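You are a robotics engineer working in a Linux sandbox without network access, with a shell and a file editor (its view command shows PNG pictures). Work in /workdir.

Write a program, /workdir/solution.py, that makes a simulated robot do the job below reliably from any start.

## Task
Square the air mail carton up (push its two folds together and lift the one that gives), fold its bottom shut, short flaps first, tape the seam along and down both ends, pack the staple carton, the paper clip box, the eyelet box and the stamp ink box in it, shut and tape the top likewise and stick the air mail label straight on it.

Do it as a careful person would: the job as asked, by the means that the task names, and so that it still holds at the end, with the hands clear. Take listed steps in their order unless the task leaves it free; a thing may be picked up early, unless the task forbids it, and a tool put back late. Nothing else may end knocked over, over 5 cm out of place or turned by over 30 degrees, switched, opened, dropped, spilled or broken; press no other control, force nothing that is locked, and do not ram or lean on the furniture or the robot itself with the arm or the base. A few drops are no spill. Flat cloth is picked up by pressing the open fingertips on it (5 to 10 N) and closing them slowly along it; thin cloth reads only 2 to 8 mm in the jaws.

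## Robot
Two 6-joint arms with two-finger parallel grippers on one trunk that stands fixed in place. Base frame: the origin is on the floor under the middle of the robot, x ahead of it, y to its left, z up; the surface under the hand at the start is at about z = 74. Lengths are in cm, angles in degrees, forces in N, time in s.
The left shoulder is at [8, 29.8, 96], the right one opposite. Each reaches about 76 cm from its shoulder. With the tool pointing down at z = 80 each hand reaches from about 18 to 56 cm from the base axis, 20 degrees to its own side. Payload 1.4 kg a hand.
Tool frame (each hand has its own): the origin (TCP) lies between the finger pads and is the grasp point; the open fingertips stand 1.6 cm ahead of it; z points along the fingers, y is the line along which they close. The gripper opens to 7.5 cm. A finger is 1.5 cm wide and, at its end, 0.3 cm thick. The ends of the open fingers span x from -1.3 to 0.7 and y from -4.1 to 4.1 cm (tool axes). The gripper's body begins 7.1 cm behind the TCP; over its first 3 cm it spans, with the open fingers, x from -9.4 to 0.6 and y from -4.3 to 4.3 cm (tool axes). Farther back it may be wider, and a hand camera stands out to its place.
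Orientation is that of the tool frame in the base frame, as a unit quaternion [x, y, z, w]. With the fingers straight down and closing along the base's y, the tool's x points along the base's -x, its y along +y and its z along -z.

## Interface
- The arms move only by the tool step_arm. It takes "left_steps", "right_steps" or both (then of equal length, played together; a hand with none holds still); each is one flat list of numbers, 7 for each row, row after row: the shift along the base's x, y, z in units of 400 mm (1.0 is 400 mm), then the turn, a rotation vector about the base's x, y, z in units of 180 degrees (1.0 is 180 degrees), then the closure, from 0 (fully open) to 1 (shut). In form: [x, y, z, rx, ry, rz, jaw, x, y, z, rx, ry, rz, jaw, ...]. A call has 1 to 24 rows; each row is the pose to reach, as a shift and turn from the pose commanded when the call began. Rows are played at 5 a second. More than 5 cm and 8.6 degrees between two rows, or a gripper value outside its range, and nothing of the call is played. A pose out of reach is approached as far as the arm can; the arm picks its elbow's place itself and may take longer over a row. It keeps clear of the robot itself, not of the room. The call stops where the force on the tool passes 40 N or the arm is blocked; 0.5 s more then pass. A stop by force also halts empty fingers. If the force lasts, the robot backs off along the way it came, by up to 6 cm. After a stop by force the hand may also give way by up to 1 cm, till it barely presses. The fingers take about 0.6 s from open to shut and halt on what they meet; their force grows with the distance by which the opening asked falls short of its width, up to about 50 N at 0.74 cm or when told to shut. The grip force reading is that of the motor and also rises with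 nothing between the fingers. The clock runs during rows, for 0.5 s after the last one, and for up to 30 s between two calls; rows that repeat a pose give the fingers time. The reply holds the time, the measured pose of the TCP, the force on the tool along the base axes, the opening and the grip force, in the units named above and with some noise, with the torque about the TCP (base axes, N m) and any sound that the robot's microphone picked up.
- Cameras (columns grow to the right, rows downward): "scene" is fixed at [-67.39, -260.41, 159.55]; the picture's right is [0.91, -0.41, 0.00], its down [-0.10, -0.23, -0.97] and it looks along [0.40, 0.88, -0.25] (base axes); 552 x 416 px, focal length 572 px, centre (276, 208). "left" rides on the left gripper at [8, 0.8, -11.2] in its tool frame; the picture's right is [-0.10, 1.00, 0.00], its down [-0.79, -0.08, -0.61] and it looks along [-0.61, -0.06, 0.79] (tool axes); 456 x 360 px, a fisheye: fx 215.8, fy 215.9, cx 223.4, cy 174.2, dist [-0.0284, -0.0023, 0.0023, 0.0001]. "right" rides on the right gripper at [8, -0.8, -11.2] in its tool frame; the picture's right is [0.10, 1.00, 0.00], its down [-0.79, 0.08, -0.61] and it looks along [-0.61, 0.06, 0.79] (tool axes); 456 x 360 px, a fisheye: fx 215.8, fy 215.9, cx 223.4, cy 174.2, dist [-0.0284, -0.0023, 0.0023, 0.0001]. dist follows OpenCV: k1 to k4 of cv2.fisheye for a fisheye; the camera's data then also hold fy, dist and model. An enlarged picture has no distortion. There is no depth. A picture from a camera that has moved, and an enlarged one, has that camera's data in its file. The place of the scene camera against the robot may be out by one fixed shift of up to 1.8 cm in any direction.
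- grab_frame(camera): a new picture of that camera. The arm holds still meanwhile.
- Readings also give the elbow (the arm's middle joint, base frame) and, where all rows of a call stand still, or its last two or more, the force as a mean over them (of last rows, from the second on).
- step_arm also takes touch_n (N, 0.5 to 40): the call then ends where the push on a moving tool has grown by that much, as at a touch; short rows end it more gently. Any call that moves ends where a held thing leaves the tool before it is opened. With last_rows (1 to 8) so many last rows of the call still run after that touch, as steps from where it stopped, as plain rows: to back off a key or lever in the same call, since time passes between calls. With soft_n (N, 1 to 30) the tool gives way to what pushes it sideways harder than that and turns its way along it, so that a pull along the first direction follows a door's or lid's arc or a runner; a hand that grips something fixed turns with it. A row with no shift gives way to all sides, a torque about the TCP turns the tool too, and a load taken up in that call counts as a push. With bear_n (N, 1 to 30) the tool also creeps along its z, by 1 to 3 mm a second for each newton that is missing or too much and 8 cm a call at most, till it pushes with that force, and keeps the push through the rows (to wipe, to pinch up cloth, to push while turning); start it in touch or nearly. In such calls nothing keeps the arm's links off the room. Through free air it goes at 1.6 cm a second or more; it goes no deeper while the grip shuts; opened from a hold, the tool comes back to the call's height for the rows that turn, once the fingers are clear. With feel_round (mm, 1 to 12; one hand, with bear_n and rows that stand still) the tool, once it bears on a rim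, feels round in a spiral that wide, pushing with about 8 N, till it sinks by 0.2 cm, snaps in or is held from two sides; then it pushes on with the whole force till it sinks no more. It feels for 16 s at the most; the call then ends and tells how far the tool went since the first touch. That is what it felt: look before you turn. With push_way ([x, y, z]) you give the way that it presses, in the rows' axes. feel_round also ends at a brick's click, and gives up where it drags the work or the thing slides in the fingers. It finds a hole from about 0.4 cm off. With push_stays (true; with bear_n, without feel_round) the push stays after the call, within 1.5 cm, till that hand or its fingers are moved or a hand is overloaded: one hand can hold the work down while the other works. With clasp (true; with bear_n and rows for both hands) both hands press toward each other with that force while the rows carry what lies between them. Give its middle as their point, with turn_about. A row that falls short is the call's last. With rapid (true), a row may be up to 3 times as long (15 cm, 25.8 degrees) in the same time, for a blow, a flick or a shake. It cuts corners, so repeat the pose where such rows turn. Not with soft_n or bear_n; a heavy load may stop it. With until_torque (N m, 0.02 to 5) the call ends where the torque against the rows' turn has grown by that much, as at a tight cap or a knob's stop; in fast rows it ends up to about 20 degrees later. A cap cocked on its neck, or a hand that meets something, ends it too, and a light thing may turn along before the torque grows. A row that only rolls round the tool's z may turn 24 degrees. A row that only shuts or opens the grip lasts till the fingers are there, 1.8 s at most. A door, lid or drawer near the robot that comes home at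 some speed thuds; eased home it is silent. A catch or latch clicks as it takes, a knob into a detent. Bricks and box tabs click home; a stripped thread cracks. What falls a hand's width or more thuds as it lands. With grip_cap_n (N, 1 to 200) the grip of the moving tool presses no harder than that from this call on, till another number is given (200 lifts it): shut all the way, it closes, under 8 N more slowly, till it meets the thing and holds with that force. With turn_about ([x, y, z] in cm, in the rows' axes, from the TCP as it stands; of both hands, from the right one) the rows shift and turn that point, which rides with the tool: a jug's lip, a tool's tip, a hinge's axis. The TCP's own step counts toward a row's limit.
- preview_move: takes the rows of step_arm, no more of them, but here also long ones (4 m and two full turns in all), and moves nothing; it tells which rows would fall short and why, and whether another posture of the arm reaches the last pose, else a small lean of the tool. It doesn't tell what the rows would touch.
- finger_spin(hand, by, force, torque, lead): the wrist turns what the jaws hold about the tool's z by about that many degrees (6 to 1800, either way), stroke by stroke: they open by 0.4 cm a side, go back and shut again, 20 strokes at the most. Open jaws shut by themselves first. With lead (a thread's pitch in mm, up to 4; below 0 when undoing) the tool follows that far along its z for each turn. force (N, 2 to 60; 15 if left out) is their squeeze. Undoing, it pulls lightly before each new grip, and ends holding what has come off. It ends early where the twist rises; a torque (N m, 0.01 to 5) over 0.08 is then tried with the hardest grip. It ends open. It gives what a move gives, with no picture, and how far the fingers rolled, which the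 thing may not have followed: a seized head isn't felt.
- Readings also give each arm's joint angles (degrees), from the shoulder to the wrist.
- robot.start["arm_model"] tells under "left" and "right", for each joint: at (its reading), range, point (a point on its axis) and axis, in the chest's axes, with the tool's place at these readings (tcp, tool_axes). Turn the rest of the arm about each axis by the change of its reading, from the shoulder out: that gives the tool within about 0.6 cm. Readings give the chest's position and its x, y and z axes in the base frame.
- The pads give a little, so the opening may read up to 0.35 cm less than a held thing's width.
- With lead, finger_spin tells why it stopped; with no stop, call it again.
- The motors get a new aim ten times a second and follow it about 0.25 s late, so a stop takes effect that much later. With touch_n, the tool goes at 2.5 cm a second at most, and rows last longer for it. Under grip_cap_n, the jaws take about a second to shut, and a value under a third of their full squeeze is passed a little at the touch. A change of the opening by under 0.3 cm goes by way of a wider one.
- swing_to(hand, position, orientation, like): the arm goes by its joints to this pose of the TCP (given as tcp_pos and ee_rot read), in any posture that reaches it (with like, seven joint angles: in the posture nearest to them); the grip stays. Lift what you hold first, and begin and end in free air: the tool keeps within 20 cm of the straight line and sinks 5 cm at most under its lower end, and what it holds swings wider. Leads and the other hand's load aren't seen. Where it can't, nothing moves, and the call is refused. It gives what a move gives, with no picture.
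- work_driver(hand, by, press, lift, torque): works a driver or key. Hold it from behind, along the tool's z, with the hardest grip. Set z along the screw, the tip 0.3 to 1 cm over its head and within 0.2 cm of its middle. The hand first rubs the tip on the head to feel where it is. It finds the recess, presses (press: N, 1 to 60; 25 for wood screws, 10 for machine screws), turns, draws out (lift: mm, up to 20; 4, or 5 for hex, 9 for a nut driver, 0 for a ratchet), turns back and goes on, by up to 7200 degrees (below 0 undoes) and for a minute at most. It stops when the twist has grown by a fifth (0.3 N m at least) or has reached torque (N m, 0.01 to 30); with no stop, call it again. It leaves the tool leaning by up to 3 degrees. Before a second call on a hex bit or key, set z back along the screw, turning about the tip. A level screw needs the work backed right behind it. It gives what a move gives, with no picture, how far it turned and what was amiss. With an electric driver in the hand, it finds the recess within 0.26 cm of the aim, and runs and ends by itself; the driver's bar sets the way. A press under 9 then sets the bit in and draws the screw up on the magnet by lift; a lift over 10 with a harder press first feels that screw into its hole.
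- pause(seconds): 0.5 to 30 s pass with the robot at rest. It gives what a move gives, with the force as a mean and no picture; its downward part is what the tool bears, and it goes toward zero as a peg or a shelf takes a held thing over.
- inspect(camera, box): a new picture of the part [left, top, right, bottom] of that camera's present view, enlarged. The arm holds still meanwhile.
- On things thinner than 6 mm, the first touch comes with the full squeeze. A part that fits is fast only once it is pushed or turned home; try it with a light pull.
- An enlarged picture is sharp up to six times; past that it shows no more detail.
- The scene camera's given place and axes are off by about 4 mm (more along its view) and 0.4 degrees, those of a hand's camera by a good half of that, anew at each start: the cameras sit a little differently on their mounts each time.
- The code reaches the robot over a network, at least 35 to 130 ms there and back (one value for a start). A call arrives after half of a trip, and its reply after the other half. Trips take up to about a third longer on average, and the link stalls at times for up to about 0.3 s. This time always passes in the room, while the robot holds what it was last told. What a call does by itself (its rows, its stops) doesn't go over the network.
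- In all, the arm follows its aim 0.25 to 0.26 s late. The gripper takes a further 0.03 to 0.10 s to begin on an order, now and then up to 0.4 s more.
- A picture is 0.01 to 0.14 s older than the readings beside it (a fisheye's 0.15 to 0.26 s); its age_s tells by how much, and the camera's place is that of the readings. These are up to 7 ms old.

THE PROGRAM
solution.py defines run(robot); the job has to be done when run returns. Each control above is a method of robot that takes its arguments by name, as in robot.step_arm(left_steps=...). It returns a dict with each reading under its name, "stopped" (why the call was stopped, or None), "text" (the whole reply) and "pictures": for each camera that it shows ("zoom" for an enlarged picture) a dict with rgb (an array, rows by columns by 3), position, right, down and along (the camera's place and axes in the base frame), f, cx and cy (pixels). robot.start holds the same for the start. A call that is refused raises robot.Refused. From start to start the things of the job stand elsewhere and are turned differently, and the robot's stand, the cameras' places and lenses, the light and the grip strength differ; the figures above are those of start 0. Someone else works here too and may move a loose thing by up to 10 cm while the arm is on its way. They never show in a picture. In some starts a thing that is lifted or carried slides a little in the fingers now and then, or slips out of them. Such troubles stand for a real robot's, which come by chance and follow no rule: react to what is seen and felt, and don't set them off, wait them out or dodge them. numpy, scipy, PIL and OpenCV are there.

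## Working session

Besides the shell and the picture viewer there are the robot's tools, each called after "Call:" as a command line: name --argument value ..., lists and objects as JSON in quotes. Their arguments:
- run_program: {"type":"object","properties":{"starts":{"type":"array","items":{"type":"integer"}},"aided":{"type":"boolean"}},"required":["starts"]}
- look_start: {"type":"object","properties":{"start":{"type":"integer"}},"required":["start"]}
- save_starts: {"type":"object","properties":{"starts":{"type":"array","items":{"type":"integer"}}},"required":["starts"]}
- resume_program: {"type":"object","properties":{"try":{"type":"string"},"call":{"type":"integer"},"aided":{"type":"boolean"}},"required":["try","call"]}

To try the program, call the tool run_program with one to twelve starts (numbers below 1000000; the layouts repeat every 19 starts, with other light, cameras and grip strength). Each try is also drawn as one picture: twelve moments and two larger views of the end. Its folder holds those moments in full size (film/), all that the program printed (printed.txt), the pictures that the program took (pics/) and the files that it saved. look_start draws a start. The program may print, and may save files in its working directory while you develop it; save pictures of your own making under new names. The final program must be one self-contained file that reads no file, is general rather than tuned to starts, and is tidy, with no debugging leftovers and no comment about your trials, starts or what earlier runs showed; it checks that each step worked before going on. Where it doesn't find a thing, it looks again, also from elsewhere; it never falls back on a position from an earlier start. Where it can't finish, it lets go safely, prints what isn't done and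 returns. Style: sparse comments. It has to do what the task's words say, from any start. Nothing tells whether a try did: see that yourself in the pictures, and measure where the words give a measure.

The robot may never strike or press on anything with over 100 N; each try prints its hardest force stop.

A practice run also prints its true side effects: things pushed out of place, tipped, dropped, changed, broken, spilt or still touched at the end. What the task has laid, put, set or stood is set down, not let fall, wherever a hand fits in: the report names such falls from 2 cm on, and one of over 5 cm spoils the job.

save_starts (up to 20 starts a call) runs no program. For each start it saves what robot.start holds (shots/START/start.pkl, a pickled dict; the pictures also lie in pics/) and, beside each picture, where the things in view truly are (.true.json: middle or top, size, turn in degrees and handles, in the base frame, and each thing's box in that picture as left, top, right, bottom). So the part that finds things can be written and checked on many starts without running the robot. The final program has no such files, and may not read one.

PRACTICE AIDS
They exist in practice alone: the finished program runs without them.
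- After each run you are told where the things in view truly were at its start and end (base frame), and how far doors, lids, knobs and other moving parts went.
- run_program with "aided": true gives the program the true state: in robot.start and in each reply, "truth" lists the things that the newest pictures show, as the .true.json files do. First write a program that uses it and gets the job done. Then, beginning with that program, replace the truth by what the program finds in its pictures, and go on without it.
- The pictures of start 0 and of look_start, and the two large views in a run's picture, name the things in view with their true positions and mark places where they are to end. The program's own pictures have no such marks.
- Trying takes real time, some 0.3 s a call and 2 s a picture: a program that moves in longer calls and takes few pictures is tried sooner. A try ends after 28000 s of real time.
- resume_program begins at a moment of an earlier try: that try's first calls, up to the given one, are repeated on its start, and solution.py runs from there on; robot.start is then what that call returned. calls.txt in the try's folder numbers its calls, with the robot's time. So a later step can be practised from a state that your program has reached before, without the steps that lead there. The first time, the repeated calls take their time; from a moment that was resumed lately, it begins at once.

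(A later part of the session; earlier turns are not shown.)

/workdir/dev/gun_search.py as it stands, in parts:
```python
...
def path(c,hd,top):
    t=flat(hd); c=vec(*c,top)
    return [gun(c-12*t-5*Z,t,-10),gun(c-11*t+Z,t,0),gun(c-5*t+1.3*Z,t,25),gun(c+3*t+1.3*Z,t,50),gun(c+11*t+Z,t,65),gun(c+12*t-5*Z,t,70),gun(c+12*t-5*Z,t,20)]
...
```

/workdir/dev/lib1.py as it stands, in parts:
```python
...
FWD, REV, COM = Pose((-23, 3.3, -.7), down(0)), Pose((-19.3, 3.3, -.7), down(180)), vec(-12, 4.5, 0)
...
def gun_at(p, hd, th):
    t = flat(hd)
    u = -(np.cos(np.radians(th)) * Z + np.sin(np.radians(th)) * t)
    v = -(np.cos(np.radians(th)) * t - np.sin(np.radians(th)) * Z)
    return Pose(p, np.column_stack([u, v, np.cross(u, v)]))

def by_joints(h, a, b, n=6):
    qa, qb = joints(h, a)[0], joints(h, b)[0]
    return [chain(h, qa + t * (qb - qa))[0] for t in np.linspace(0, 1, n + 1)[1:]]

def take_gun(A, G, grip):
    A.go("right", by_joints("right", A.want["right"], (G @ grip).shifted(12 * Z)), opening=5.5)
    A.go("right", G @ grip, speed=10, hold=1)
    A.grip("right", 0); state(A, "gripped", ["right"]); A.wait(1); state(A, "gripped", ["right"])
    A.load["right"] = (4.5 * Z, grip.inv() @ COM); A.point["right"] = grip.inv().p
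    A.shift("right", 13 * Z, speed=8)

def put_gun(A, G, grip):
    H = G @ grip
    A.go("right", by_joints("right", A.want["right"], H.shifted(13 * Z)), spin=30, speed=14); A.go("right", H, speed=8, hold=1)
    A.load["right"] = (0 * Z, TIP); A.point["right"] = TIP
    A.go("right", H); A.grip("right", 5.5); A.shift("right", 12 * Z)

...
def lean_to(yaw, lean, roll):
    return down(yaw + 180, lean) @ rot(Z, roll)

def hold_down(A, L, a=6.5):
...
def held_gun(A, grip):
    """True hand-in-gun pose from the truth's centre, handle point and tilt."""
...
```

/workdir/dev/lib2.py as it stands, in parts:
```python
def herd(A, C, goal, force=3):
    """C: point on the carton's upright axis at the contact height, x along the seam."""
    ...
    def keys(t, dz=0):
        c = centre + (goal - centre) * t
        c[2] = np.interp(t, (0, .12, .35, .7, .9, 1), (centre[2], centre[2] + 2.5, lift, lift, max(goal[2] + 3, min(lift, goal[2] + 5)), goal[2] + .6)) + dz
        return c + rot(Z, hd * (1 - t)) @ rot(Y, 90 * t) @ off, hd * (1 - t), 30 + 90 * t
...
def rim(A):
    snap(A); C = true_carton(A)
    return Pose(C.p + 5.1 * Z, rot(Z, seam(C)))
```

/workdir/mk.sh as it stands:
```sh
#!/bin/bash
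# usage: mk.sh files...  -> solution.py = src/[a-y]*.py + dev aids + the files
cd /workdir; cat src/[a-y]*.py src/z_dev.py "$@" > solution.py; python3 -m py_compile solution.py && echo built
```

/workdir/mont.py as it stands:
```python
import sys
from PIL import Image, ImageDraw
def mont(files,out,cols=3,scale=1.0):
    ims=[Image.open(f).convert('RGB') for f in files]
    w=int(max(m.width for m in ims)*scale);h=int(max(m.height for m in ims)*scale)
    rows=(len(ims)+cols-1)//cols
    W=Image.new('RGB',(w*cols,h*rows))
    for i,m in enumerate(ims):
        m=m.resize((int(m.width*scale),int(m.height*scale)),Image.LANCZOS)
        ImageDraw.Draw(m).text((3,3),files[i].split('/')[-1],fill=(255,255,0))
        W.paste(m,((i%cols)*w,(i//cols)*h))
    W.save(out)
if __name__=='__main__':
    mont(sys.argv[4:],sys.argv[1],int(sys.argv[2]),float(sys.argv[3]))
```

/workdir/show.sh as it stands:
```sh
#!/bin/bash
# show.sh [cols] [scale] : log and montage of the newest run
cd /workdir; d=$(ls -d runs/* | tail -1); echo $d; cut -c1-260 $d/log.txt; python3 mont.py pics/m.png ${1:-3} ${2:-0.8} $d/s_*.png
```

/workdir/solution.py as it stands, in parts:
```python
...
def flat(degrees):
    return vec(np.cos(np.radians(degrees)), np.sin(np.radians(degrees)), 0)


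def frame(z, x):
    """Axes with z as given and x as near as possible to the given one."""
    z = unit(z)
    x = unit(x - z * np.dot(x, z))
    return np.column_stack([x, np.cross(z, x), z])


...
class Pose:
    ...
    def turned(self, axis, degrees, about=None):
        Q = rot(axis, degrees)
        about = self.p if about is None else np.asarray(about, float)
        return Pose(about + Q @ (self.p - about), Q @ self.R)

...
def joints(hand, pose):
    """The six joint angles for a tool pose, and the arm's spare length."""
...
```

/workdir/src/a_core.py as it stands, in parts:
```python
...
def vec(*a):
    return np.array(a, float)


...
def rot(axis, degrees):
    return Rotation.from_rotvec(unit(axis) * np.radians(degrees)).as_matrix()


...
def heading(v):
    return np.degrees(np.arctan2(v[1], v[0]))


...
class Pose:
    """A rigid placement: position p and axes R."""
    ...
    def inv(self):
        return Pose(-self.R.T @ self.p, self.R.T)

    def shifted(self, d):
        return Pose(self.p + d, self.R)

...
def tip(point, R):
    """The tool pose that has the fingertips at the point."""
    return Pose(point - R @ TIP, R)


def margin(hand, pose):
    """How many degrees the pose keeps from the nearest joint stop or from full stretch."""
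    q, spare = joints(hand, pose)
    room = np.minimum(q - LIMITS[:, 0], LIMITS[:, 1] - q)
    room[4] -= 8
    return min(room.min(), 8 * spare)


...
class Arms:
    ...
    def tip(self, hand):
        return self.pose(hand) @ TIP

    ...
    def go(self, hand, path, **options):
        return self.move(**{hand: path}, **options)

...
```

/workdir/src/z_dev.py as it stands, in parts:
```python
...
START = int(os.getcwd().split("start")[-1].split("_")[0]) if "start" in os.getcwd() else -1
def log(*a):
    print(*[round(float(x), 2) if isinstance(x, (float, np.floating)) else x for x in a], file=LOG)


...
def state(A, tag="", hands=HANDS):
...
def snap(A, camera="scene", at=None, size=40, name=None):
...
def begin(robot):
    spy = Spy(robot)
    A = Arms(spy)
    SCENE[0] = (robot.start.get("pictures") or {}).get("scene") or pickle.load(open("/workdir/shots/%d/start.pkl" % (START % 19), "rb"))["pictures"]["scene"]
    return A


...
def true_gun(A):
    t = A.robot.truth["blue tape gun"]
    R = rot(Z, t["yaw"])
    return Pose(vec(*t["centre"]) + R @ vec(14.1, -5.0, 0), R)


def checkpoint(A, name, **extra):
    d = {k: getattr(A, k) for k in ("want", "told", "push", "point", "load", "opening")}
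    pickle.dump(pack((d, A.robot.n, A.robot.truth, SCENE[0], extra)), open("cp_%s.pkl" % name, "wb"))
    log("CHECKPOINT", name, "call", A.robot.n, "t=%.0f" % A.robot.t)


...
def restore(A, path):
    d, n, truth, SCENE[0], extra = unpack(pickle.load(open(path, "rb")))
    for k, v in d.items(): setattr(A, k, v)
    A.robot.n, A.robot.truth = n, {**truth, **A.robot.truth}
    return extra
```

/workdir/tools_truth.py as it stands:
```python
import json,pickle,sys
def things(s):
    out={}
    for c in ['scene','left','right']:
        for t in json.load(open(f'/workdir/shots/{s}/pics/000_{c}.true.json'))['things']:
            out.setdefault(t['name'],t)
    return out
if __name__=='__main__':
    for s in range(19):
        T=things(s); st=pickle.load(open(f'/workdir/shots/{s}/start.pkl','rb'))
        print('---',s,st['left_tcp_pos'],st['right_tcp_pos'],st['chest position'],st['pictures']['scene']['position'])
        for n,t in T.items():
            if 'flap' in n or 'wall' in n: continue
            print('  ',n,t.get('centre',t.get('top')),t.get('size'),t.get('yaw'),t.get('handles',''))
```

View /workdir/pics/layouts.png

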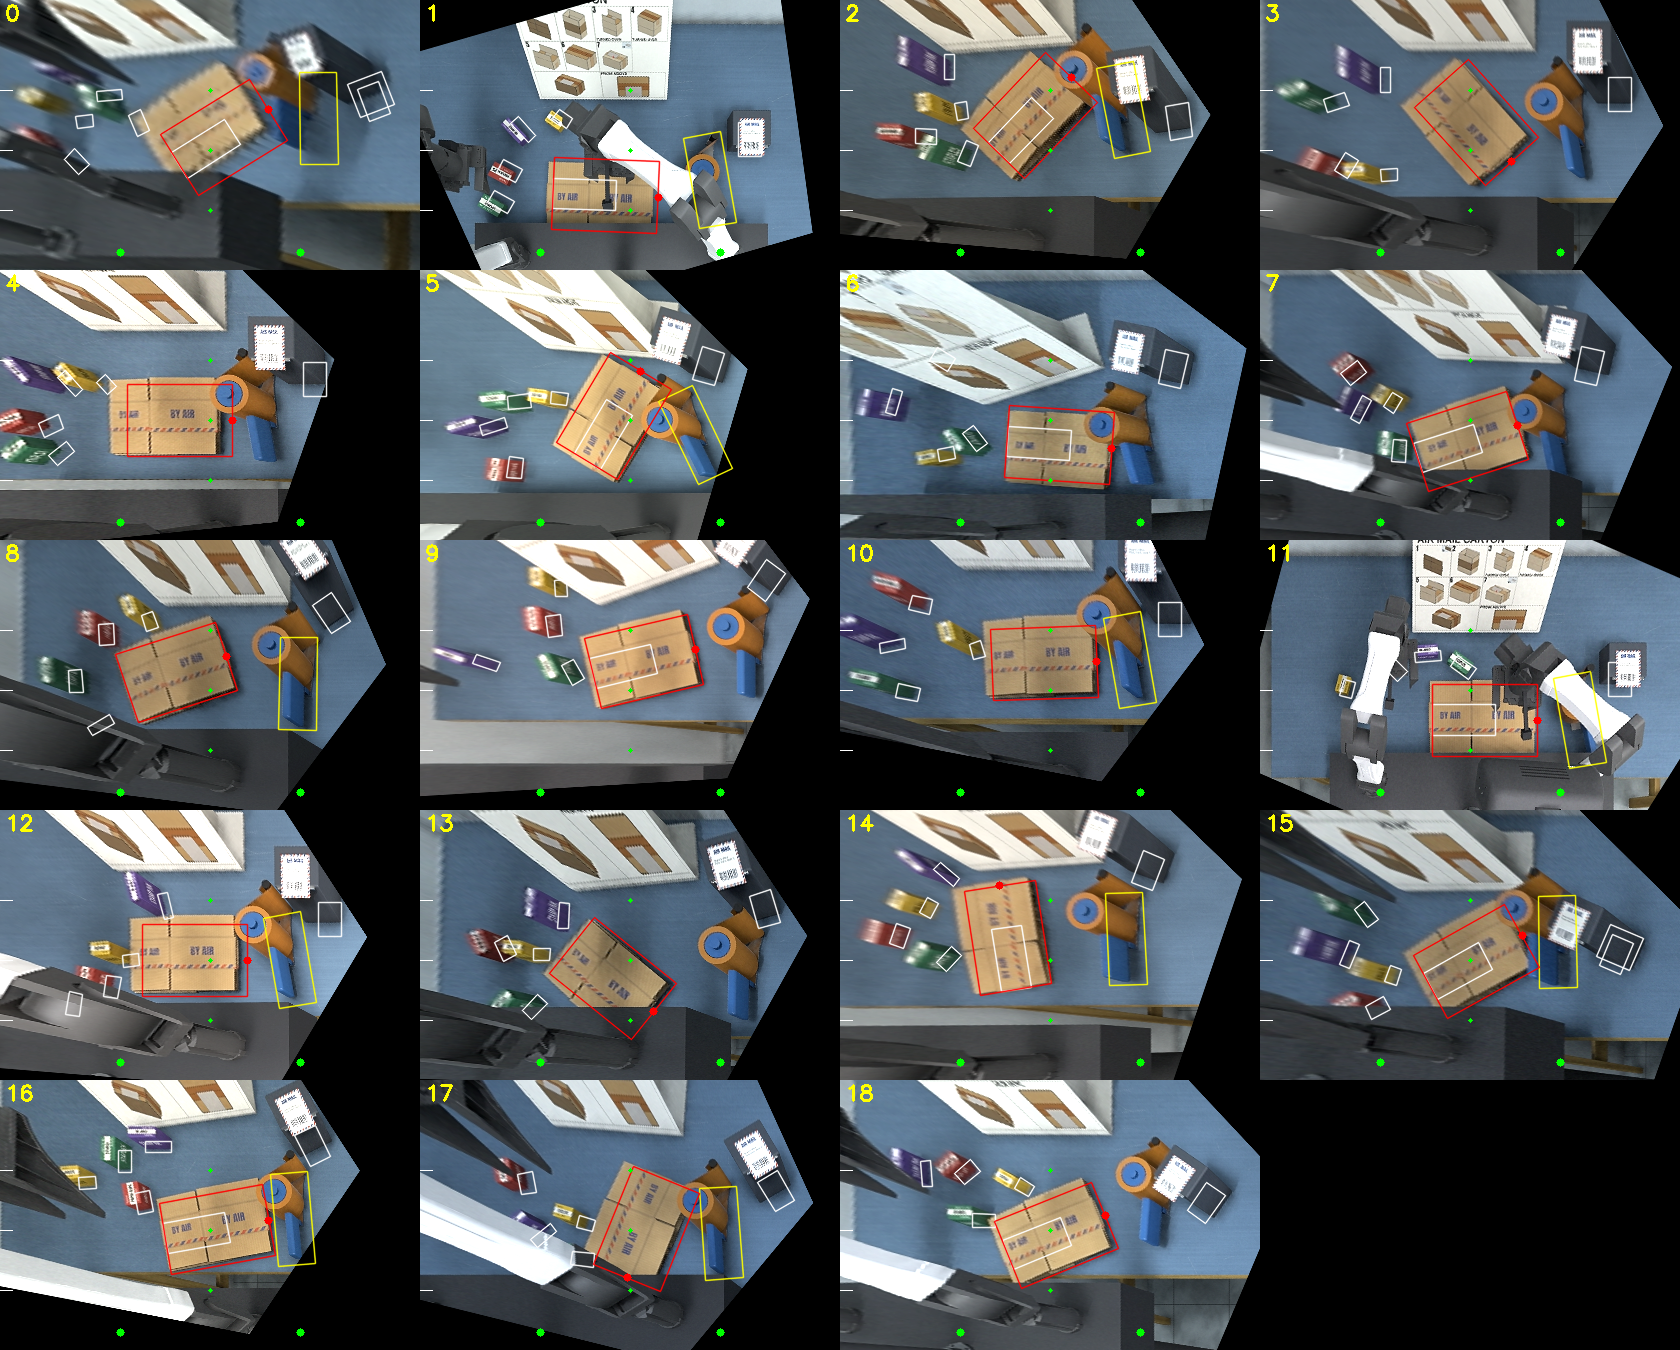

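View /workdir/runs/035_start42/s_264_long_free.png

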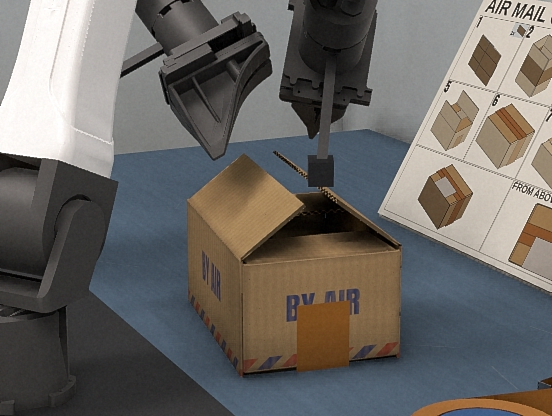

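```bash
cd /workdir && ls runs/032_start42/*.png; python3 - <<'E'
import cv2,pickle
st=pickle.load(open('shots/1/start.pkl','rb'))
print(st.keys(), st['text'][:1500])
E
```

```text
runs/032_start42/film.png
runs/032_start42/s_148_herded.png
runs/032_start42/s_153_herded.png
runs/032_start42/s_157_q2clasped.png
runs/032_start42/s_159_q2turned.png
runs/032_start42/s_163_q2set.png
runs/032_start42/s_166_q3clasped.png
runs/032_start42/s_168_q3turned.png
runs/032_start42/s_172_q3set.png
runs/032_start42/s_173_poster.png
dict_keys(['stopped', 'text', 'time_s', 'left_tcp_pos', 'left_ee_rot', 'left_force', 'left_wrist_torque', 'left_gripper_width', 'left_grasp_force', 'left_joint angles', 'left_elbow', 'right_tcp_pos', 'right_ee_rot', 'right_force', 'right_wrist_torque', 'right_gripper_width', 'right_grasp_force', 'right_joint angles', 'right_elbow', 'chest position', 'chest axes', 'pictures', 'arm_model']) time_s: 0.0
left_tcp_pos: [23.47, 36.82, 99.89]
left_ee_rot: [0.006, 1.0, 0.004, -0.002]
left_force: [0.6, 0.2, 0.3]
left_wrist_torque: [0.05, 0.01, 0.01]
left_gripper_width: 7.49
left_grasp_force: 0.0
left_joint angles: [-16.8, -9.3, 0.0, 108.8, 80.5, 90.4, -17.5]
left_elbow: [3.9, 29.29, 122.09]
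right_tcp_pos: [27.07, 2.21, 95.75]
right_ee_rot: [-0.003, 1.0, 0.005, -0.002]
right_force: [0.4, -0.3, 0.6]
right_wrist_torque: [-0.01, 0.01, 0.01]
right_gripper_width: 7.49
right_grasp_force: 0.0
right_joint angles: [51.5, 31.3, 0.0, 69.7, 78.6, 89.5, 51.1]
right_elbow: [15.8, -17.7, 118.6]
chest position: [0.0, 0.01, 96.01]
chest axes: [[1.0, 0.0, 0.0], [0.0, 1.0, 0.0], [0.0, 0.0, 1.0]]
```

View /workdir/runs/032_start42/s_173_poster.png

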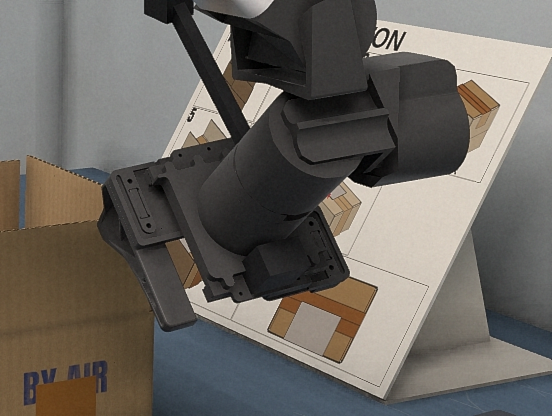

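```bash
cd /workdir && python3 mont.py pics/m.png 3 0.9 runs/036_start4/s_*.png
```

```text
(no output)
```

View /workdir/pics/m.png

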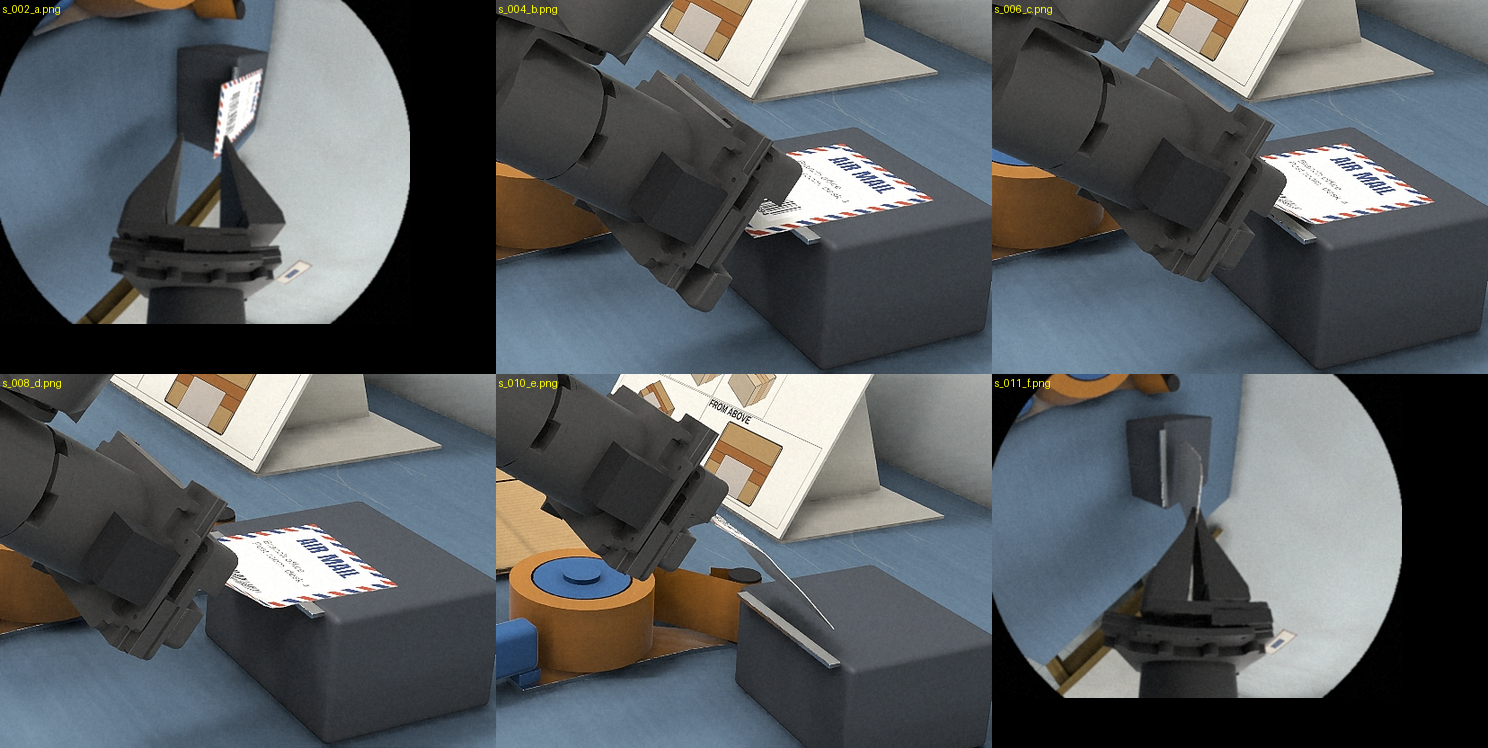

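```bash
cd /workdir && cat > dev/e18.py <<'E'
def run(robot):
    A = begin(robot)
    if START == 11:
        snap(A, at=(66, 2, 78), size=24, name="poster")
        snap(A, at=(74, 2, 92), size=48, name="poster")
        t = A.robot.truth
        log({k: v for k, v in t.items() if "flap" not in k and "wall" not in k})
        return
E
./mk.sh dev/lib1.py dev/lib2.py dev/e18.py
```

```text
built
```

Call:
run_program --starts '[11]' --aided true

```text
start 11: the program ran to its end; ended at 0 s after 2 calls; force stops 0; side effects: none; picture: runs/037_start11/film.png
truly, at the start (base frame, cm): air mail carton middle [30.0, 2.0, 74.2], turned -90.0 degrees; staple carton middle [47.4, 2.3, 75.5], turned -126.0 degrees; air mail carton inside top [25.5, 2.0, 81.3], turned -90.0 degrees; paper clip box middle [47.0, 25.0, 75.2], turned -135.0 degrees; eyelet box middle [40.4, 40.7, 75.4], turned -15.0 degrees; stamp ink box middle [51.2, 14.0, 75.7], turned 94.0 degrees; air mail label middle [43.5, -50.0, 81.5], turned -90.0 degrees; air mail carton back bottom flap middle [21.4, -12.0, 75.1], turned to 0.0 degrees (shut 90.0, open 0.0); air mail carton back wall middle [30.0, -12.0, 75.1], turned to 178.0 degrees (shut 90.0, open 0.0); air mail carton front bottom flap middle [21.4, 2.0, 74.2], turned to 0.0 degrees (shut 90.0, open 0.0); air mail carton back top flap middle [38.6, -12.0, 75.1], turned to 0.0 degrees (shut 90.0, open 0.0); air mail carton left bottom flap middle [21.8, 5.5, 74.8], turned to 0.0 degrees (shut 90.0, open 0.0); air mail carton left wall middle [30.0, 5.5, 74.8], turned to 2.0 degrees (shut 90.0, open 0.0); air mail carton left top flap middle [38.2, 5.5, 74.8], turned to 0.0 degrees (shut 90.0, open 0.0); air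 mail carton front top flap middle [38.6, 2.0, 74.2], turned to 0.0 degrees (shut 90.0, open 0.0); blue tape gun middle [29.9, -36.6, 76.9], turned 10.0 degrees
truly, at the end (base frame, cm): air mail carton middle [30.0, 2.0, 74.2], turned -90.0 degrees; staple carton middle [47.4, 2.3, 75.5], turned -126.0 degrees; air mail carton inside top [25.5, 2.0, 81.3], turned -90.0 degrees; paper clip box middle [47.0, 25.0, 75.2], turned -135.0 degrees; eyelet box middle [40.4, 40.7, 75.4], turned -15.0 degrees; stamp ink box middle [51.2, 14.0, 75.7], turned 94.0 degrees; air mail label middle [43.5, -50.0, 81.5], turned -90.0 degrees; air mail carton back bottom flap middle [21.4, -12.0, 75.1], turned to 0.0 degrees (shut 90.0, open 0.0); air mail carton back wall middle [30.0, -12.0, 75.1], turned to 178.0 degrees (shut 90.0, open 0.0); air mail carton front bottom flap middle [21.4, 2.0, 74.2], turned to 0.0 degrees (shut 90.0, open 0.0); air mail carton back top flap middle [38.6, -12.0, 75.1], turned to 0.0 degrees (shut 90.0, open 0.0); air mail carton left bottom flap middle [21.8, 5.5, 74.8], turned to 0.0 degrees (shut 90.0, open 0.0); air mail carton left wall middle [30.0, 5.5, 74.8], turned to 2.0 degrees (shut 90.0, open 0.0); air mail carton left top flap middle [38.2, 5.5, 74.8], turned to 0.0 degrees (shut 90.0, open 0.0); air mail carton front top flap middle [38.6, 2.0, 74.2], turned to 0.0 degrees (shut 90.0, open 0.0); blue tape gun middle [29.9, -36.6, 76.9], turned 10.0 degrees
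truly, parts that move: air mail carton back bottom flap turns from 90 (shut) to 0 (open) degrees: 0 at the start, 0 to 0 on the way, 0 at the end; air mail carton back wall turns from 90 (shut) to 0 (open) degrees: 178 at the start, 178 to 178 on the way, 178 at the end; air mail carton front bottom flap turns from 90 (shut) to 0 (open) degrees: 0 at the start, 0 to 0 on the way, 0 at the end; air mail carton back top flap turns from 90 (shut) to 0 (open) degrees: 0 at the start, 0 to 0 on the way, 0 at the end; air mail carton left bottom flap turns from 90 (shut) to 0 (open) degrees: 0 at the start, 0 to 0 on the way, 0 at the end; air mail carton left wall turns from 90 (shut) to 0 (open) degrees: 2 at the start, 2 to 2 on the way, 2 at the end; air mail carton left top flap turns from 90 (shut) to 0 (open) degrees: 0 at the start, 0 to 0 on the way, 0 at the end; air mail carton front top flap turns from 90 (shut) to 0 (open) degrees: 0 at the start, 0 to 0 on the way, 0 at the end
```

```bash
cd /workdir && ./show.sh 2 1.5
```

```text
runs/037_start11
{'air mail carton': {'name': 'air mail carton', 'centre': [30.0, 2.0, 74.2], 'size': [21.0, 10.1, 0.4], 'yaw': -90.0, 'tilt': 0, 'foot_top_z': [74.0, 74.3]}, 'staple carton': {'name': 'staple carton', 'centre': [47.4, 2.3, 75.5], 'size': [7.5, 4.5, 3.0], 'yaw'
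```

View /workdir/pics/m.png

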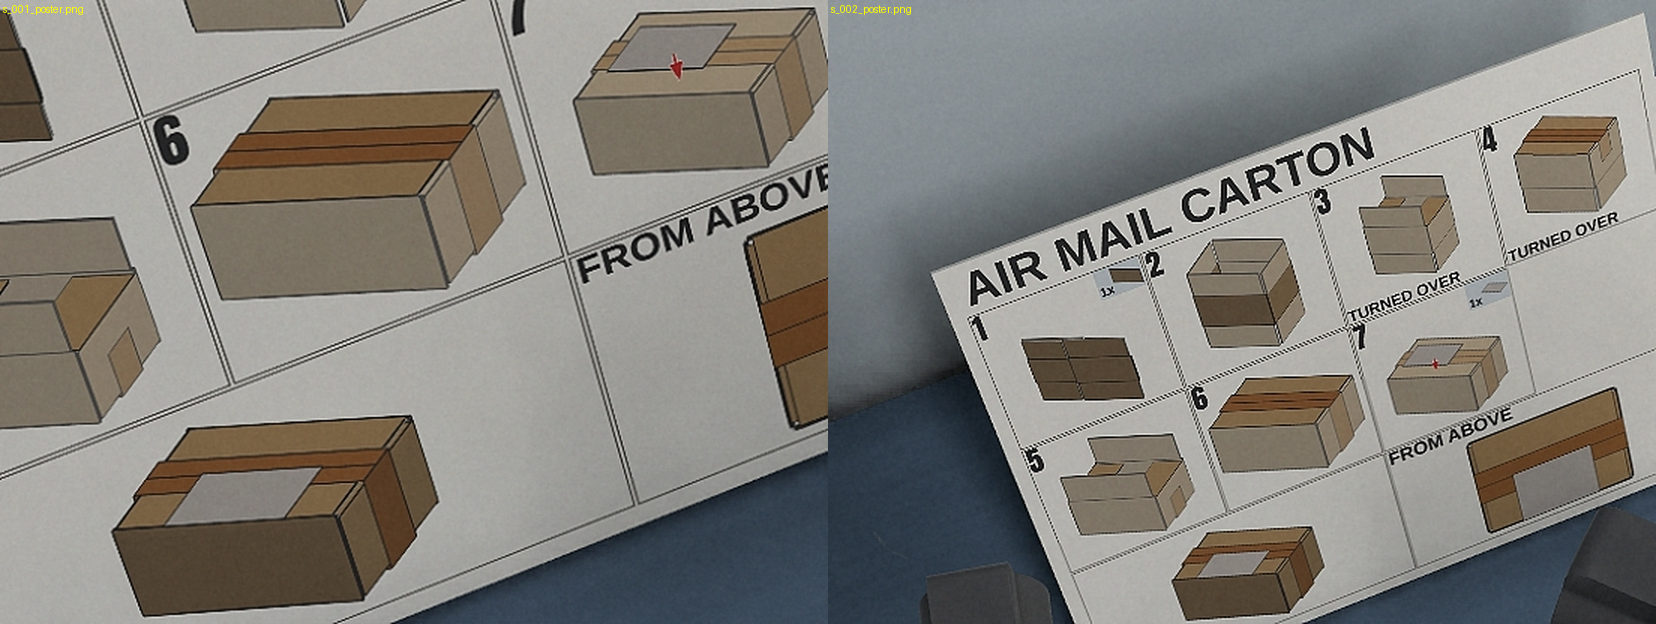

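```bash
cd /workdir && cat > dev/e19.py <<'E'
def lid(A): return rim(A)

def tape(A, depth=6.6):
    hold_down(A, rim(A))
    take_gun(A, true_gun(A), REV)
    L = rim(A); hd = heading(L.R[:, 0]); t = L.R[:, 0]; grip = REV; log("L", L.p, hd)
    def at(a, b, th): return gun_at(L @ (a, 0, b), hd, th) @ grip
    log([round(margin("right", at(*k))) for k in ((-15, 3, 5), (-15, -5, 0), (-12, 1.5, 0), (10, 1.5, 15), (12.3, -6, 45))])
    A.go("right", by_joints("right", A.want["right"], at(-15, 5, 5), 8), spin=30, speed=14, hold=1); state(A, "over")
    snap(A, at=L.p + 8 * Z, size=60, name="over")
    grip = held_gun(A, grip); A.point["right"] = grip.inv().p; A.load["right"] = (4.5 * Z, grip.inv() @ COM)
    A.go("right", [at(-14.5, 3, 0), at(-14.5, -4, 0)], hold=1)
    N = 6
    A.go("right", (at(-12.2, -4, 0), N * t), speed=3, hold=2); state(A, "wall"); snap(A, at=L.p, size=45, name="wall")
    A.go("right", [(at(-12.2, -.5, 0), N * t), (at(-12.2, .5, 0), 2 * t), at(-12.4, 3, 0), at(-9.5, 3.5, 5)], speed=3, hold=1); state(A, "above")
    A.go("right", [at(-9.5, 1.7, 8), (at(-9.5, 1.7, 8), -N * Z), (at(-2, 1.7, 10), -N * Z)], speed=3, hold=1); state(A, "top")
    snap(A, at=L.p, size=40, name="top")
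    A.go("left", [A.want["left"], A.want["left"].shifted(5 * Z)], speed=5); state(A, "off")
    R = lean_to(hd - 60, 50, -90)
    A.go("left", [tip(L @ (6, -5.6, 4), R), tip(L @ (4, -5.6, 3), R)], opening=0)
    A.go("left", [tip(L @ (4, -5.6, .6), R), (tip(L @ (4, -5.6, .6), R), -10 * Z)], speed=4, hold=1); state(A, "pinned")
    A.go("right", [(at(9.5, 1.7, 15), -N * Z)], speed=4, hold=1); state(A, "end"); snap(A, at=L.p, size=40, name="end")
    A.go("right", [at(10.5, 1.9, 18), at(13, 1.9, 24), at(13, -1.5, 42), (at(12.2, -1.5, 44), -N * t)], speed=4, spin=15, hold=1); state(A, "round")
    A.go("right", [(at(12.2, -depth, 44), -N * t)], speed=3, hold=1); state(A, "down"); snap(A, at=L @ (10, 0, 0), size=30, name="down")
    checkpoint(A, "down", grip=grip, L=L)
    for b, th in ((0, 39), (0, 35), (0, 31), (.8, 31), (1.6, 29), (2.4, 27)):
        A.go("right", [(at(12.2, b - depth, th), -4 * t)], speed=5, spin=15, hold=1); state(A, "th%d" % th, ["right"])
        if "snap" in A.last["text"]: break
    A.go("right", [at(15, -6, 40), at(16, 4, 20), at(5, 7, 10)], speed=8); state(A, "away")
    A.go("left", [A.want["left"], A.want["left"].shifted(6 * Z)], speed=8)
    A.go("right", at(-15, 7, 5))
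    put_gun(A, Pose(vec(36, -35, 76.9) + rot(Z, 52) @ vec(10.8, -5.75, 0), rot(Z, 52)), grip)

def run(robot):
    A = begin(robot)
    restore(A, "/workdir/runs/035_start42/cp_long.pkl")
    L = rim(A)
    herd(A, L.shifted(-3.2 * Z), Pose((44, 2, L.p[2] - 3.2), rot(Z, 158)))
    checkpoint(A, "herded")
    tape(A)
    L = rim(A)
    herd(A, L.shifted(-3.2 * Z), Pose((42, 4, L.p[2] - 3.2), rot(Z, 90)))
    checkpoint(A, "taped")
    snap(A); G = true_gun(A)
    A.go("right", by_joints("right", A.want["right"], (G @ FWD).shifted(12 * Z)), opening=5.5)
    take_gun(A, G, FWD)
    t = json.load(open("/workdir/shots/4/pics/000_right.true.json"))
    t = [x for x in t["things"] if "gun" in x["name"]][0]; R = rot(Z, t["yaw"])
    put_gun(A, Pose(vec(*t["centre"]) + R @ vec(14.1, -5.0, 0), R), FWD)
    snap(A, at=(42, -20, 80), size=60, name="back")
    checkpoint(A, "gunback")
E
./mk.sh dev/lib1.py dev/lib2.py dev/e19.py; grep -c gun shots/4/pics/000_right.true.json; python3 - <<'E'
import sys; sys.path.insert(0,'/workdir')
import json,glob
for f in glob.glob('/workdir/shots/4/pics/*.true.json'):
    print(f,[t['name'] for t in json.load(open(f))['things'] if 'flap' not in t['name']])
E
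grep -o "blue tape gun[^;]*" runs/012_start42/printed.txt | head; grep -h "gripped\|gun" runs/012_start42/log.txt | head; tail -3 runs/035_start42/calls.txt
```

```text
built
0
/workdir/shots/4/pics/000_scene.true.json ['staple carton', 'air mail carton inside', 'paper clip box', 'eyelet box', 'stamp ink box', 'air mail label', 'air mail carton back wall', 'air mail carton right wall', 'air mail carton left wall']
/workdir/shots/4/pics/000_right.true.json ['staple carton', 'air mail carton inside', 'paper clip box', 'eyelet box', 'stamp ink box', 'air mail label', 'air mail carton back wall', 'air mail carton right wall', 'air mail carton left wall']
/workdir/shots/4/pics/000_left.true.json ['staple carton', 'air mail carton inside', 'paper clip box', 'eyelet box', 'stamp ink box', 'air mail label', 'air mail carton back wall', 'air mail carton right wall', 'air mail carton left wall']
[3] gripped | r (31.9 -24.7 74.9) e(0.3 0.1 0.3) F(-0 -0 2) w2.2  
[63] gripped | r (33.4 -45.6 76.5) e(0.5 -0.1 0.2) F(-1 0 2) w2.2  bt=-5 lb=120 lw=87 rb=73
[{'name': 'blue tape gun', 'centre': [34.4, -5.7, 106.6], 'size': [30.7, 12.5, 5.8], 'yaw': -161.0, 'tilt': 71, 'foot_top_z': [90.4, 122.9], 'handles': [[37.6, -2.9, 115.1]]}]
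262 536.6 s pause
263 539.5 s step_arm
264 539.6 s inspect
```

```bash
cd /workdir && python3 - <<'E'
s=open('dev/e19.py').read()
a=s.index("    t = json.load"); b=s.index("    snap(A, at=(42, -20")
s=s[:a]+"    R = rot(Z, 12)\n    put_gun(A, Pose(vec(31.6, -24.8, 76.9) - R @ vec(-23, 3.3, 0), R), FWD)\n"+s[b:]
s+='''    lay_label(A)

def true_label(A):
    t = A.robot.truth["air mail label"]
    return Pose(vec(*t["centre"]), rot(Z, t["yaw"] + 90))

def lay_label(A):
    S = true_label(A)
    pitch, skew = 20, -30
    def grip(roll): return Pose((-4.3, 0, 0), rot(Z, skew) @ rot(Y, pitch) @ frame(X, -Z) @ rot(Z, roll)) @ Pose((0, 0, -1.6))
    L = rim(A); T = Pose(L @ (0, -2.9, .6), L.R)
    G = max((grip(r) for r in (-90, 90)), key=lambda g: min(margin("right", S @ g), margin("right", T @ g))); H = S @ G
    back = H.shifted(-5 * flat(heading(H.R[:, 2])))
    log("margins", margin("right", H), margin("right", back), margin("right", T @ G), joints("right", T @ G)[0])
    A.go("right", by_joints("right", A.want["right"], back.shifted(9 * Z)) + [back], opening=3, hold=1)
    A.go("right", H, speed=5, hold=1); state(A, "at", ["right"])
    A.grip("right", 0); state(A, "pinch", ["right"])
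    A.go("right", H.shifted(-3 * S.R[:, 0] + 1.5 * Z), speed=3, hold=1)
    A.go("right", H.shifted(-5 * S.R[:, 0] + 14 * Z), speed=6, hold=1)
    far = T @ (5.7, 0, 0)
    def at(a, up=0): return (T @ G).turned(T.R[:, 1], a, far).shifted(up * Z)
    log([round(margin("right", at(*k))) for k in ((10, 8), (20, 3), (10, 0), (3, 0))])
    A.go("right", by_joints("right", A.want["right"], at(0, 10)), hold=1); snap(A, at=T.p + 3 * Z, size=35, name="hang"); snap(A, "right", name="hang")
    log(A.robot.truth["air mail label"], T.p)
    checkpoint(A, "hang", G=G, T=T)
'''
open('dev/e19.py','w').write(s)
E
./mk.sh dev/lib1.py dev/lib2.py dev/e19.py; cat > /tmp/t.py <<'E'
import runpy,os
os.chdir('/tmp')
g=runpy.run_path('/workdir/solution.py'); globals().update(g)
for cx,hd in ((42,90),(42,75),(42,60),(38,90)):
  L=Pose((cx,4,84.4),rot(Z,hd)); T=Pose(L@(0,-2.9,.6),L.R)
  for pitch,skew in((20,-30),(25,0),(20,-15),(20,-45)):
    out=[]
    for roll in(-90,90):
        G=Pose((-4.3, 0, 0), rot(Z, skew) @ rot(Y, pitch) @ frame(X, -Z) @ rot(Z, roll)) @ Pose((0, 0, -1.6))
        out.append([round(margin('right',(T@G).shifted(u*Z))) for u in(0,10)]+[round(margin('right',Pose((x,y,81.5),rot(Z,w))@G)) for x,y,w in((53.5,-35,0),(44,-50,0),(70,-42,35),(58,-50,25),(48,-42,-35))])
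    print(cx,hd,pitch,skew,out)
E
python3 /tmp/t.py; python3 - <<'E'
import sys; sys.path.insert(0,'/workdir')
from tools_truth import things
for s in range(19):
    t=things(s).get('air mail label'); print(s,t and (t['centre'],t['yaw']+90))
E
```

```text
built
42 90 20 -30 [[18, 18, 23, -6, 21, 20, 13], [37, 43, 7, -6, 39, 33, -21]]
42 90 25 0 [[-20, -20, 15, 7, -8, -12, 26], [20, 20, 20, 32, 16, 23, 10]]
42 90 20 -15 [[6, 6, 9, -8, 12, 10, 24], [27, 27, 2, 7, 36, 32, 5]]
42 90 20 -45 [[22, 27, 24, 6, 28, 22, 10], [26, 35, 3, -9, 32, 24, -56]]
42 75 20 -30 [[20, 27, 23, -6, 21, 20, 13], [24, 35, 7, -6, 39, 33, -21]]
42 75 25 0 [[2, 2, 15, 7, -8, -12, 26], [30, 30, 20, 32, 16, 23, 10]]
42 75 20 -15 [[18, 18, 9, -8, 12, 10, 24], [35, 43, 2, 7, 36, 32, 5]]
42 75 20 -45 [[24, 35, 24, 6, 28, 22, 10], [20, 27, 3, -9, 32, 24, -56]]
42 60 20 -30 [[23, 35, 23, -6, 21, 20, 13], [18, 26, 7, -6, 39, 33, -21]]
42 60 25 0 [[17, 17, 15, 7, -8, -12, 26], [41, 45, 20, 32, 16, 23, 10]]
42 60 20 -15 [[18, 27, 9, -8, 12, 10, 24], [22, 34, 2, 7, 36, 32, 5]]
42 60 20 -45 [[34, 41, 24, 6, 28, 22, 10], [17, 17, 3, -9, 32, 24, -56]]
38 90 20 -30 [[19, 20, 23, -6, 21, 20, 13], [30, 40, 7, -6, 39, 33, -21]]
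38 90 25 0 [[-16, -16, 15, 7, -8, -12, 26], [21, 21, 20, 32, 16, 23, 10]]
38 90 20 -15 [[8, 8, 9, -8, 12, 10, 24], [29, 29, 2, 7, 36, 32, 5]]
38 90 20 -45 [[17, 28, 24, 6, 28, 22, 10], [20, 32, 3, -9, 32, 24, -56]]
0 ([56.2, -54.6, 81.5], 21.0)
1 ([43.5, -40.0, 81.5], 0.0)
2 ([49.5, -43.1, 81.5], 8.0)
3 ([58.5, -50.0, 81.5], 0.0)
4 ([53.5, -35.0, 81.5], 0.0)
5 ([57.9, -26.3, 81.5], -17.0)
6 ([57.0, -41.1, 81.5], -12.0)
7 ([58.0, -39.7, 81.5], -13.0)
8 ([65.6, -40.5, 81.5], 34.0)
9 ([76.5, -45.4, 81.5], -35.0)
10 ([63.5, -40.0, 81.5], 0.0)
11 ([43.5, -50.0, 81.5], 0.0)
12 ([53.5, -40.0, 81.5], 0.0)
13 ([56.9, -44.9, 81.5], 16.0)
14 ([69.7, -32.7, 81.5], -21.0)
15 ([41.8, -48.8, 81.5], -23.0)
16 ([68.0, -34.3, 81.5], 27.0)
17 ([52.9, -48.7, 81.5], 31.0)
18 ([49.0, -52.1, 81.5], -35.0)
```

Call:
resume_program --try "035_start42" --call 264 --aided true

```text
start 42: the program crashed; ended at 551 s after 5 calls; force stops 0; side effects: none; picture: runs/038_start42/film.png
truly, at the start (base frame, cm): staple carton middle [28.8, 49.4, 75.5], turned -51.0 degrees; air mail carton inside top [35.5, 17.0, 81.3], turned -90.0 degrees; paper clip box middle [38.0, 52.9, 75.2], turned 113.0 degrees; eyelet box middle [51.8, 34.5, 75.4], turned 41.0 degrees; stamp ink box middle [52.1, 46.6, 75.7], turned -137.0 degrees; air mail label middle [53.5, -35.0, 81.5], turned -90.0 degrees; air mail carton back bottom flap middle [31.4, 3.0, 75.1], turned to 0.0 degrees (shut 90.0, open 0.0); air mail carton right bottom flap middle [31.8, -0.5, 74.4], turned to -0.0 degrees (shut 90.0, open 0.0); air mail carton back wall middle [40.0, 3.0, 75.1], turned to 178.0 degrees (shut 90.0, open 0.0); air mail carton left bottom flap middle [31.8, 20.5, 74.8], turned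 to 0.0 degrees (shut 90.0, open 0.0); air mail carton right wall middle [40.0, -0.5, 74.4], turned to 2.0 degrees (shut 90.0, open 0.0); air mail carton left wall middle [40.0, 20.5, 74.8], turned to 2.0 degrees (shut 90.0, open 0.0); air mail carton front bottom flap middle [31.4, 17.0, 74.2], turned to 0.0 degrees (shut 90.0, open 0.0); air mail carton left top flap middle [48.2, 20.5, 74.8], turned to 0.0 degrees (shut 90.0, open 0.0); air mail carton back top flap middle [48.6, 3.0, 75.1], turned to 0.0 degrees (shut 90.0, open 0.0); blue tape gun middle [39.9, -21.6, 76.9], turned 10.0 degrees
truly, at the end (base frame, cm): air mail carton middle [48.3, 9.0, 79.2], turned -32.0 degrees; staple carton middle [44.0, 1.4, 76.0], turned 150.0 degrees; paper clip box middle [43.9, 1.0, 78.7], turned -33.0 degrees; air mail label middle [52.8, -36.2, 81.5], turned -83.0 degrees; air mail carton right wall middle [53.7, -2.9, 79.2], turned to 87.4 degrees (shut 90.0, open 0.0); air mail carton left wall middle [35.6, 8.5, 79.2], turned to 87.4 degrees (shut 90.0, open 0.0); air mail carton right top flap middle [50.6, -1.1, 83.8], turned to 91.4 degrees (shut 90.0, open 0.0); air mail carton left top flap middle [38.7, 6.7, 83.9], turned to 89.7 degrees (shut 90.0, open 0.0); air mail carton right bottom flap middle [50.6, -1.1, 74.5], turned to 89.7 degrees (shut 90.0, open 0.0); air mail carton back top flap middle [42.6, -1.0, 86.5], turned to 52.6 degrees (shut 90.0, open 0.0); air mail carton back wall middle [41.1, -3.4, 79.2], turned to 92.6 degrees (shut 90.0, open 0.0); air mail carton back bottom flap middle [43.0, -0.4, 74.2], turned to 90.0 degrees (shut 90.0, open 0.0); air mail carton front top flap middle [46.7, 6.6, 86.5], turned to 52.7 degrees (shut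 90.0, open 0.0); air mail carton front bottom flap middle [46.3, 6.0, 74.2], turned to 90.0 degrees (shut 90.0, open 0.0); leaflet middle [77.9, 12.0, 87.3], turned -90.0 degrees; label feeder middle [55.4, -35.9, 77.7], turned -83.0 degrees
truly, parts that move: air mail carton back bottom flap turns from 90 (shut) to 0 (open) degrees: 0 at the start, 0 to 90.1 on the way, 90 at the end; air mail carton right bottom flap turns from 90 (shut) to 0 (open) degrees: -0 at the start, -0 to 89.9 on the way, 89.7 at the end; air mail carton back wall turns from 90 (shut) to 0 (open) degrees: 178 at the start, 92.6 to 178 on the way, 92.6 at the end; air mail carton left bottom flap turns from 90 (shut) to 0 (open) degrees: 0 at the start, 0 to 93.2 on the way, 89.7 at the end; air mail carton right wall turns from 90 (shut) to 0 (open) degrees: 2 at the start, 2 to 87.4 on the way, 87.4 at the end; air mail carton left wall turns from 90 (shut) to 0 (open) degrees: 2 at the start, 2 to 87.4 on the way, 87.4 at the end; air mail carton front bottom flap turns from 90 (shut) to 0 (open) degrees: 0 at the start, 0 to 90.2 on the way, 90 at the end; air mail carton left top flap turns from 90 (shut) to 0 (open) degrees: 0 at the start, -0.8 to 148.8 on the way, 89.7 at the end
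Traceback (most recent call last):
  File "solution.py", line 693, in run
    herd(A, L.shifted(-3.2 * Z), Pose((44, 2, L.p[2] - 3.2), rot(Z, 158)))
    ~~~~^^^^^^^^^^^^^^^^^^^^^^^^^^^^^^^^^^^^^^^^^^^^^^^^^^^^^^^^^^^^^^^^^^
  File "solution.py", line 592, in herd
    A.move(**{h: [at(h, goal), at(h, goal, 3), at(h, goal, 4)[0].shifted(9 * Z)] for h in HANDS}, speed=10)
    ~~~~~~^^^^^^^^^^^^^^^^^^^^^^^^^^^^^^^^^^^^^^^^^^^^^^^^^^^^^^^^^^^^^^^^^^^^^^^^^^^^^^^^^^^^^^^^^^^^^^^^^
  File "solution.py", line 231, in move
    why = self._play(rows, options)
  File "solution.py", line 243, in _play
    self.last = self.robot.step_arm(**steps, **options)
                ~~~~~~~~~~~~~~~~~~~^^^^^^^^^^^^^^^^^^^^
  File "solution.py", line 309, in call
    raise Failed("stop")
<run_path>.Failed: stop
```

```bash
cd /workdir && ./show.sh 4 0.75
```

```text
runs/038_start42
[[30, 48], [40, 55], [45, 66], [35, 63], [29, 54], [29, 27], [33, -10]]
[267] herd | l (42.6 13.3 80.9) e(-0.0 0.0 -0.1) F(2 3 -1) w7.4 | r (38.5 -7.5 81.1) e(-0.2 1.0 -0.1) F(-2 -3 -0) w0.0  bb=90 bt=52 fb=90 ft=53 lb=90 lt=90 lw=87 rb=90 rt=91
[268] herded | l (33.7 6.1 81.6) e(0.0 -0.1 0.6) F(-4 3 2) w7.4 | r (54.5 -2.4 81.1) e(0.1 -0.2 -0.0) r(1 -4 1) F(1 -3 0) w0.0  bb=90 bt=52 fb=90 ft=53 lb=90 lt=90 lw=87 rb=90 rt=91
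   [269 step_arm] left hand out of reach, approached as far as the arm can: row 2 (row 2: the arm would meet the robot's body; short by 1.5 cm and 0.0 degrees)Traceback (most recent call last):
  File "/workdir/mont.py", line 14, in <module>
    mont(sys.argv[4:],sys.argv[1],int(sys.argv[2]),float(sys.argv[3]))
    ~~~~^^^^^^^^^^^^^^^^^^^^^^^^^^^^^^^^^^^^^^^^^^^^^^^^^^^^^^^^^^^^^^
  File "/workdir/mont.py", line 4, in mont
    ims=[Image.open(f).convert('RGB') for f in files]
         ~~~~~~~~~~^^^
    fp = builtins.open(filename, "rb")
FileNotFoundError: [Errno 2] No such file or directory: 'runs/038_start42/s_*.png'
```

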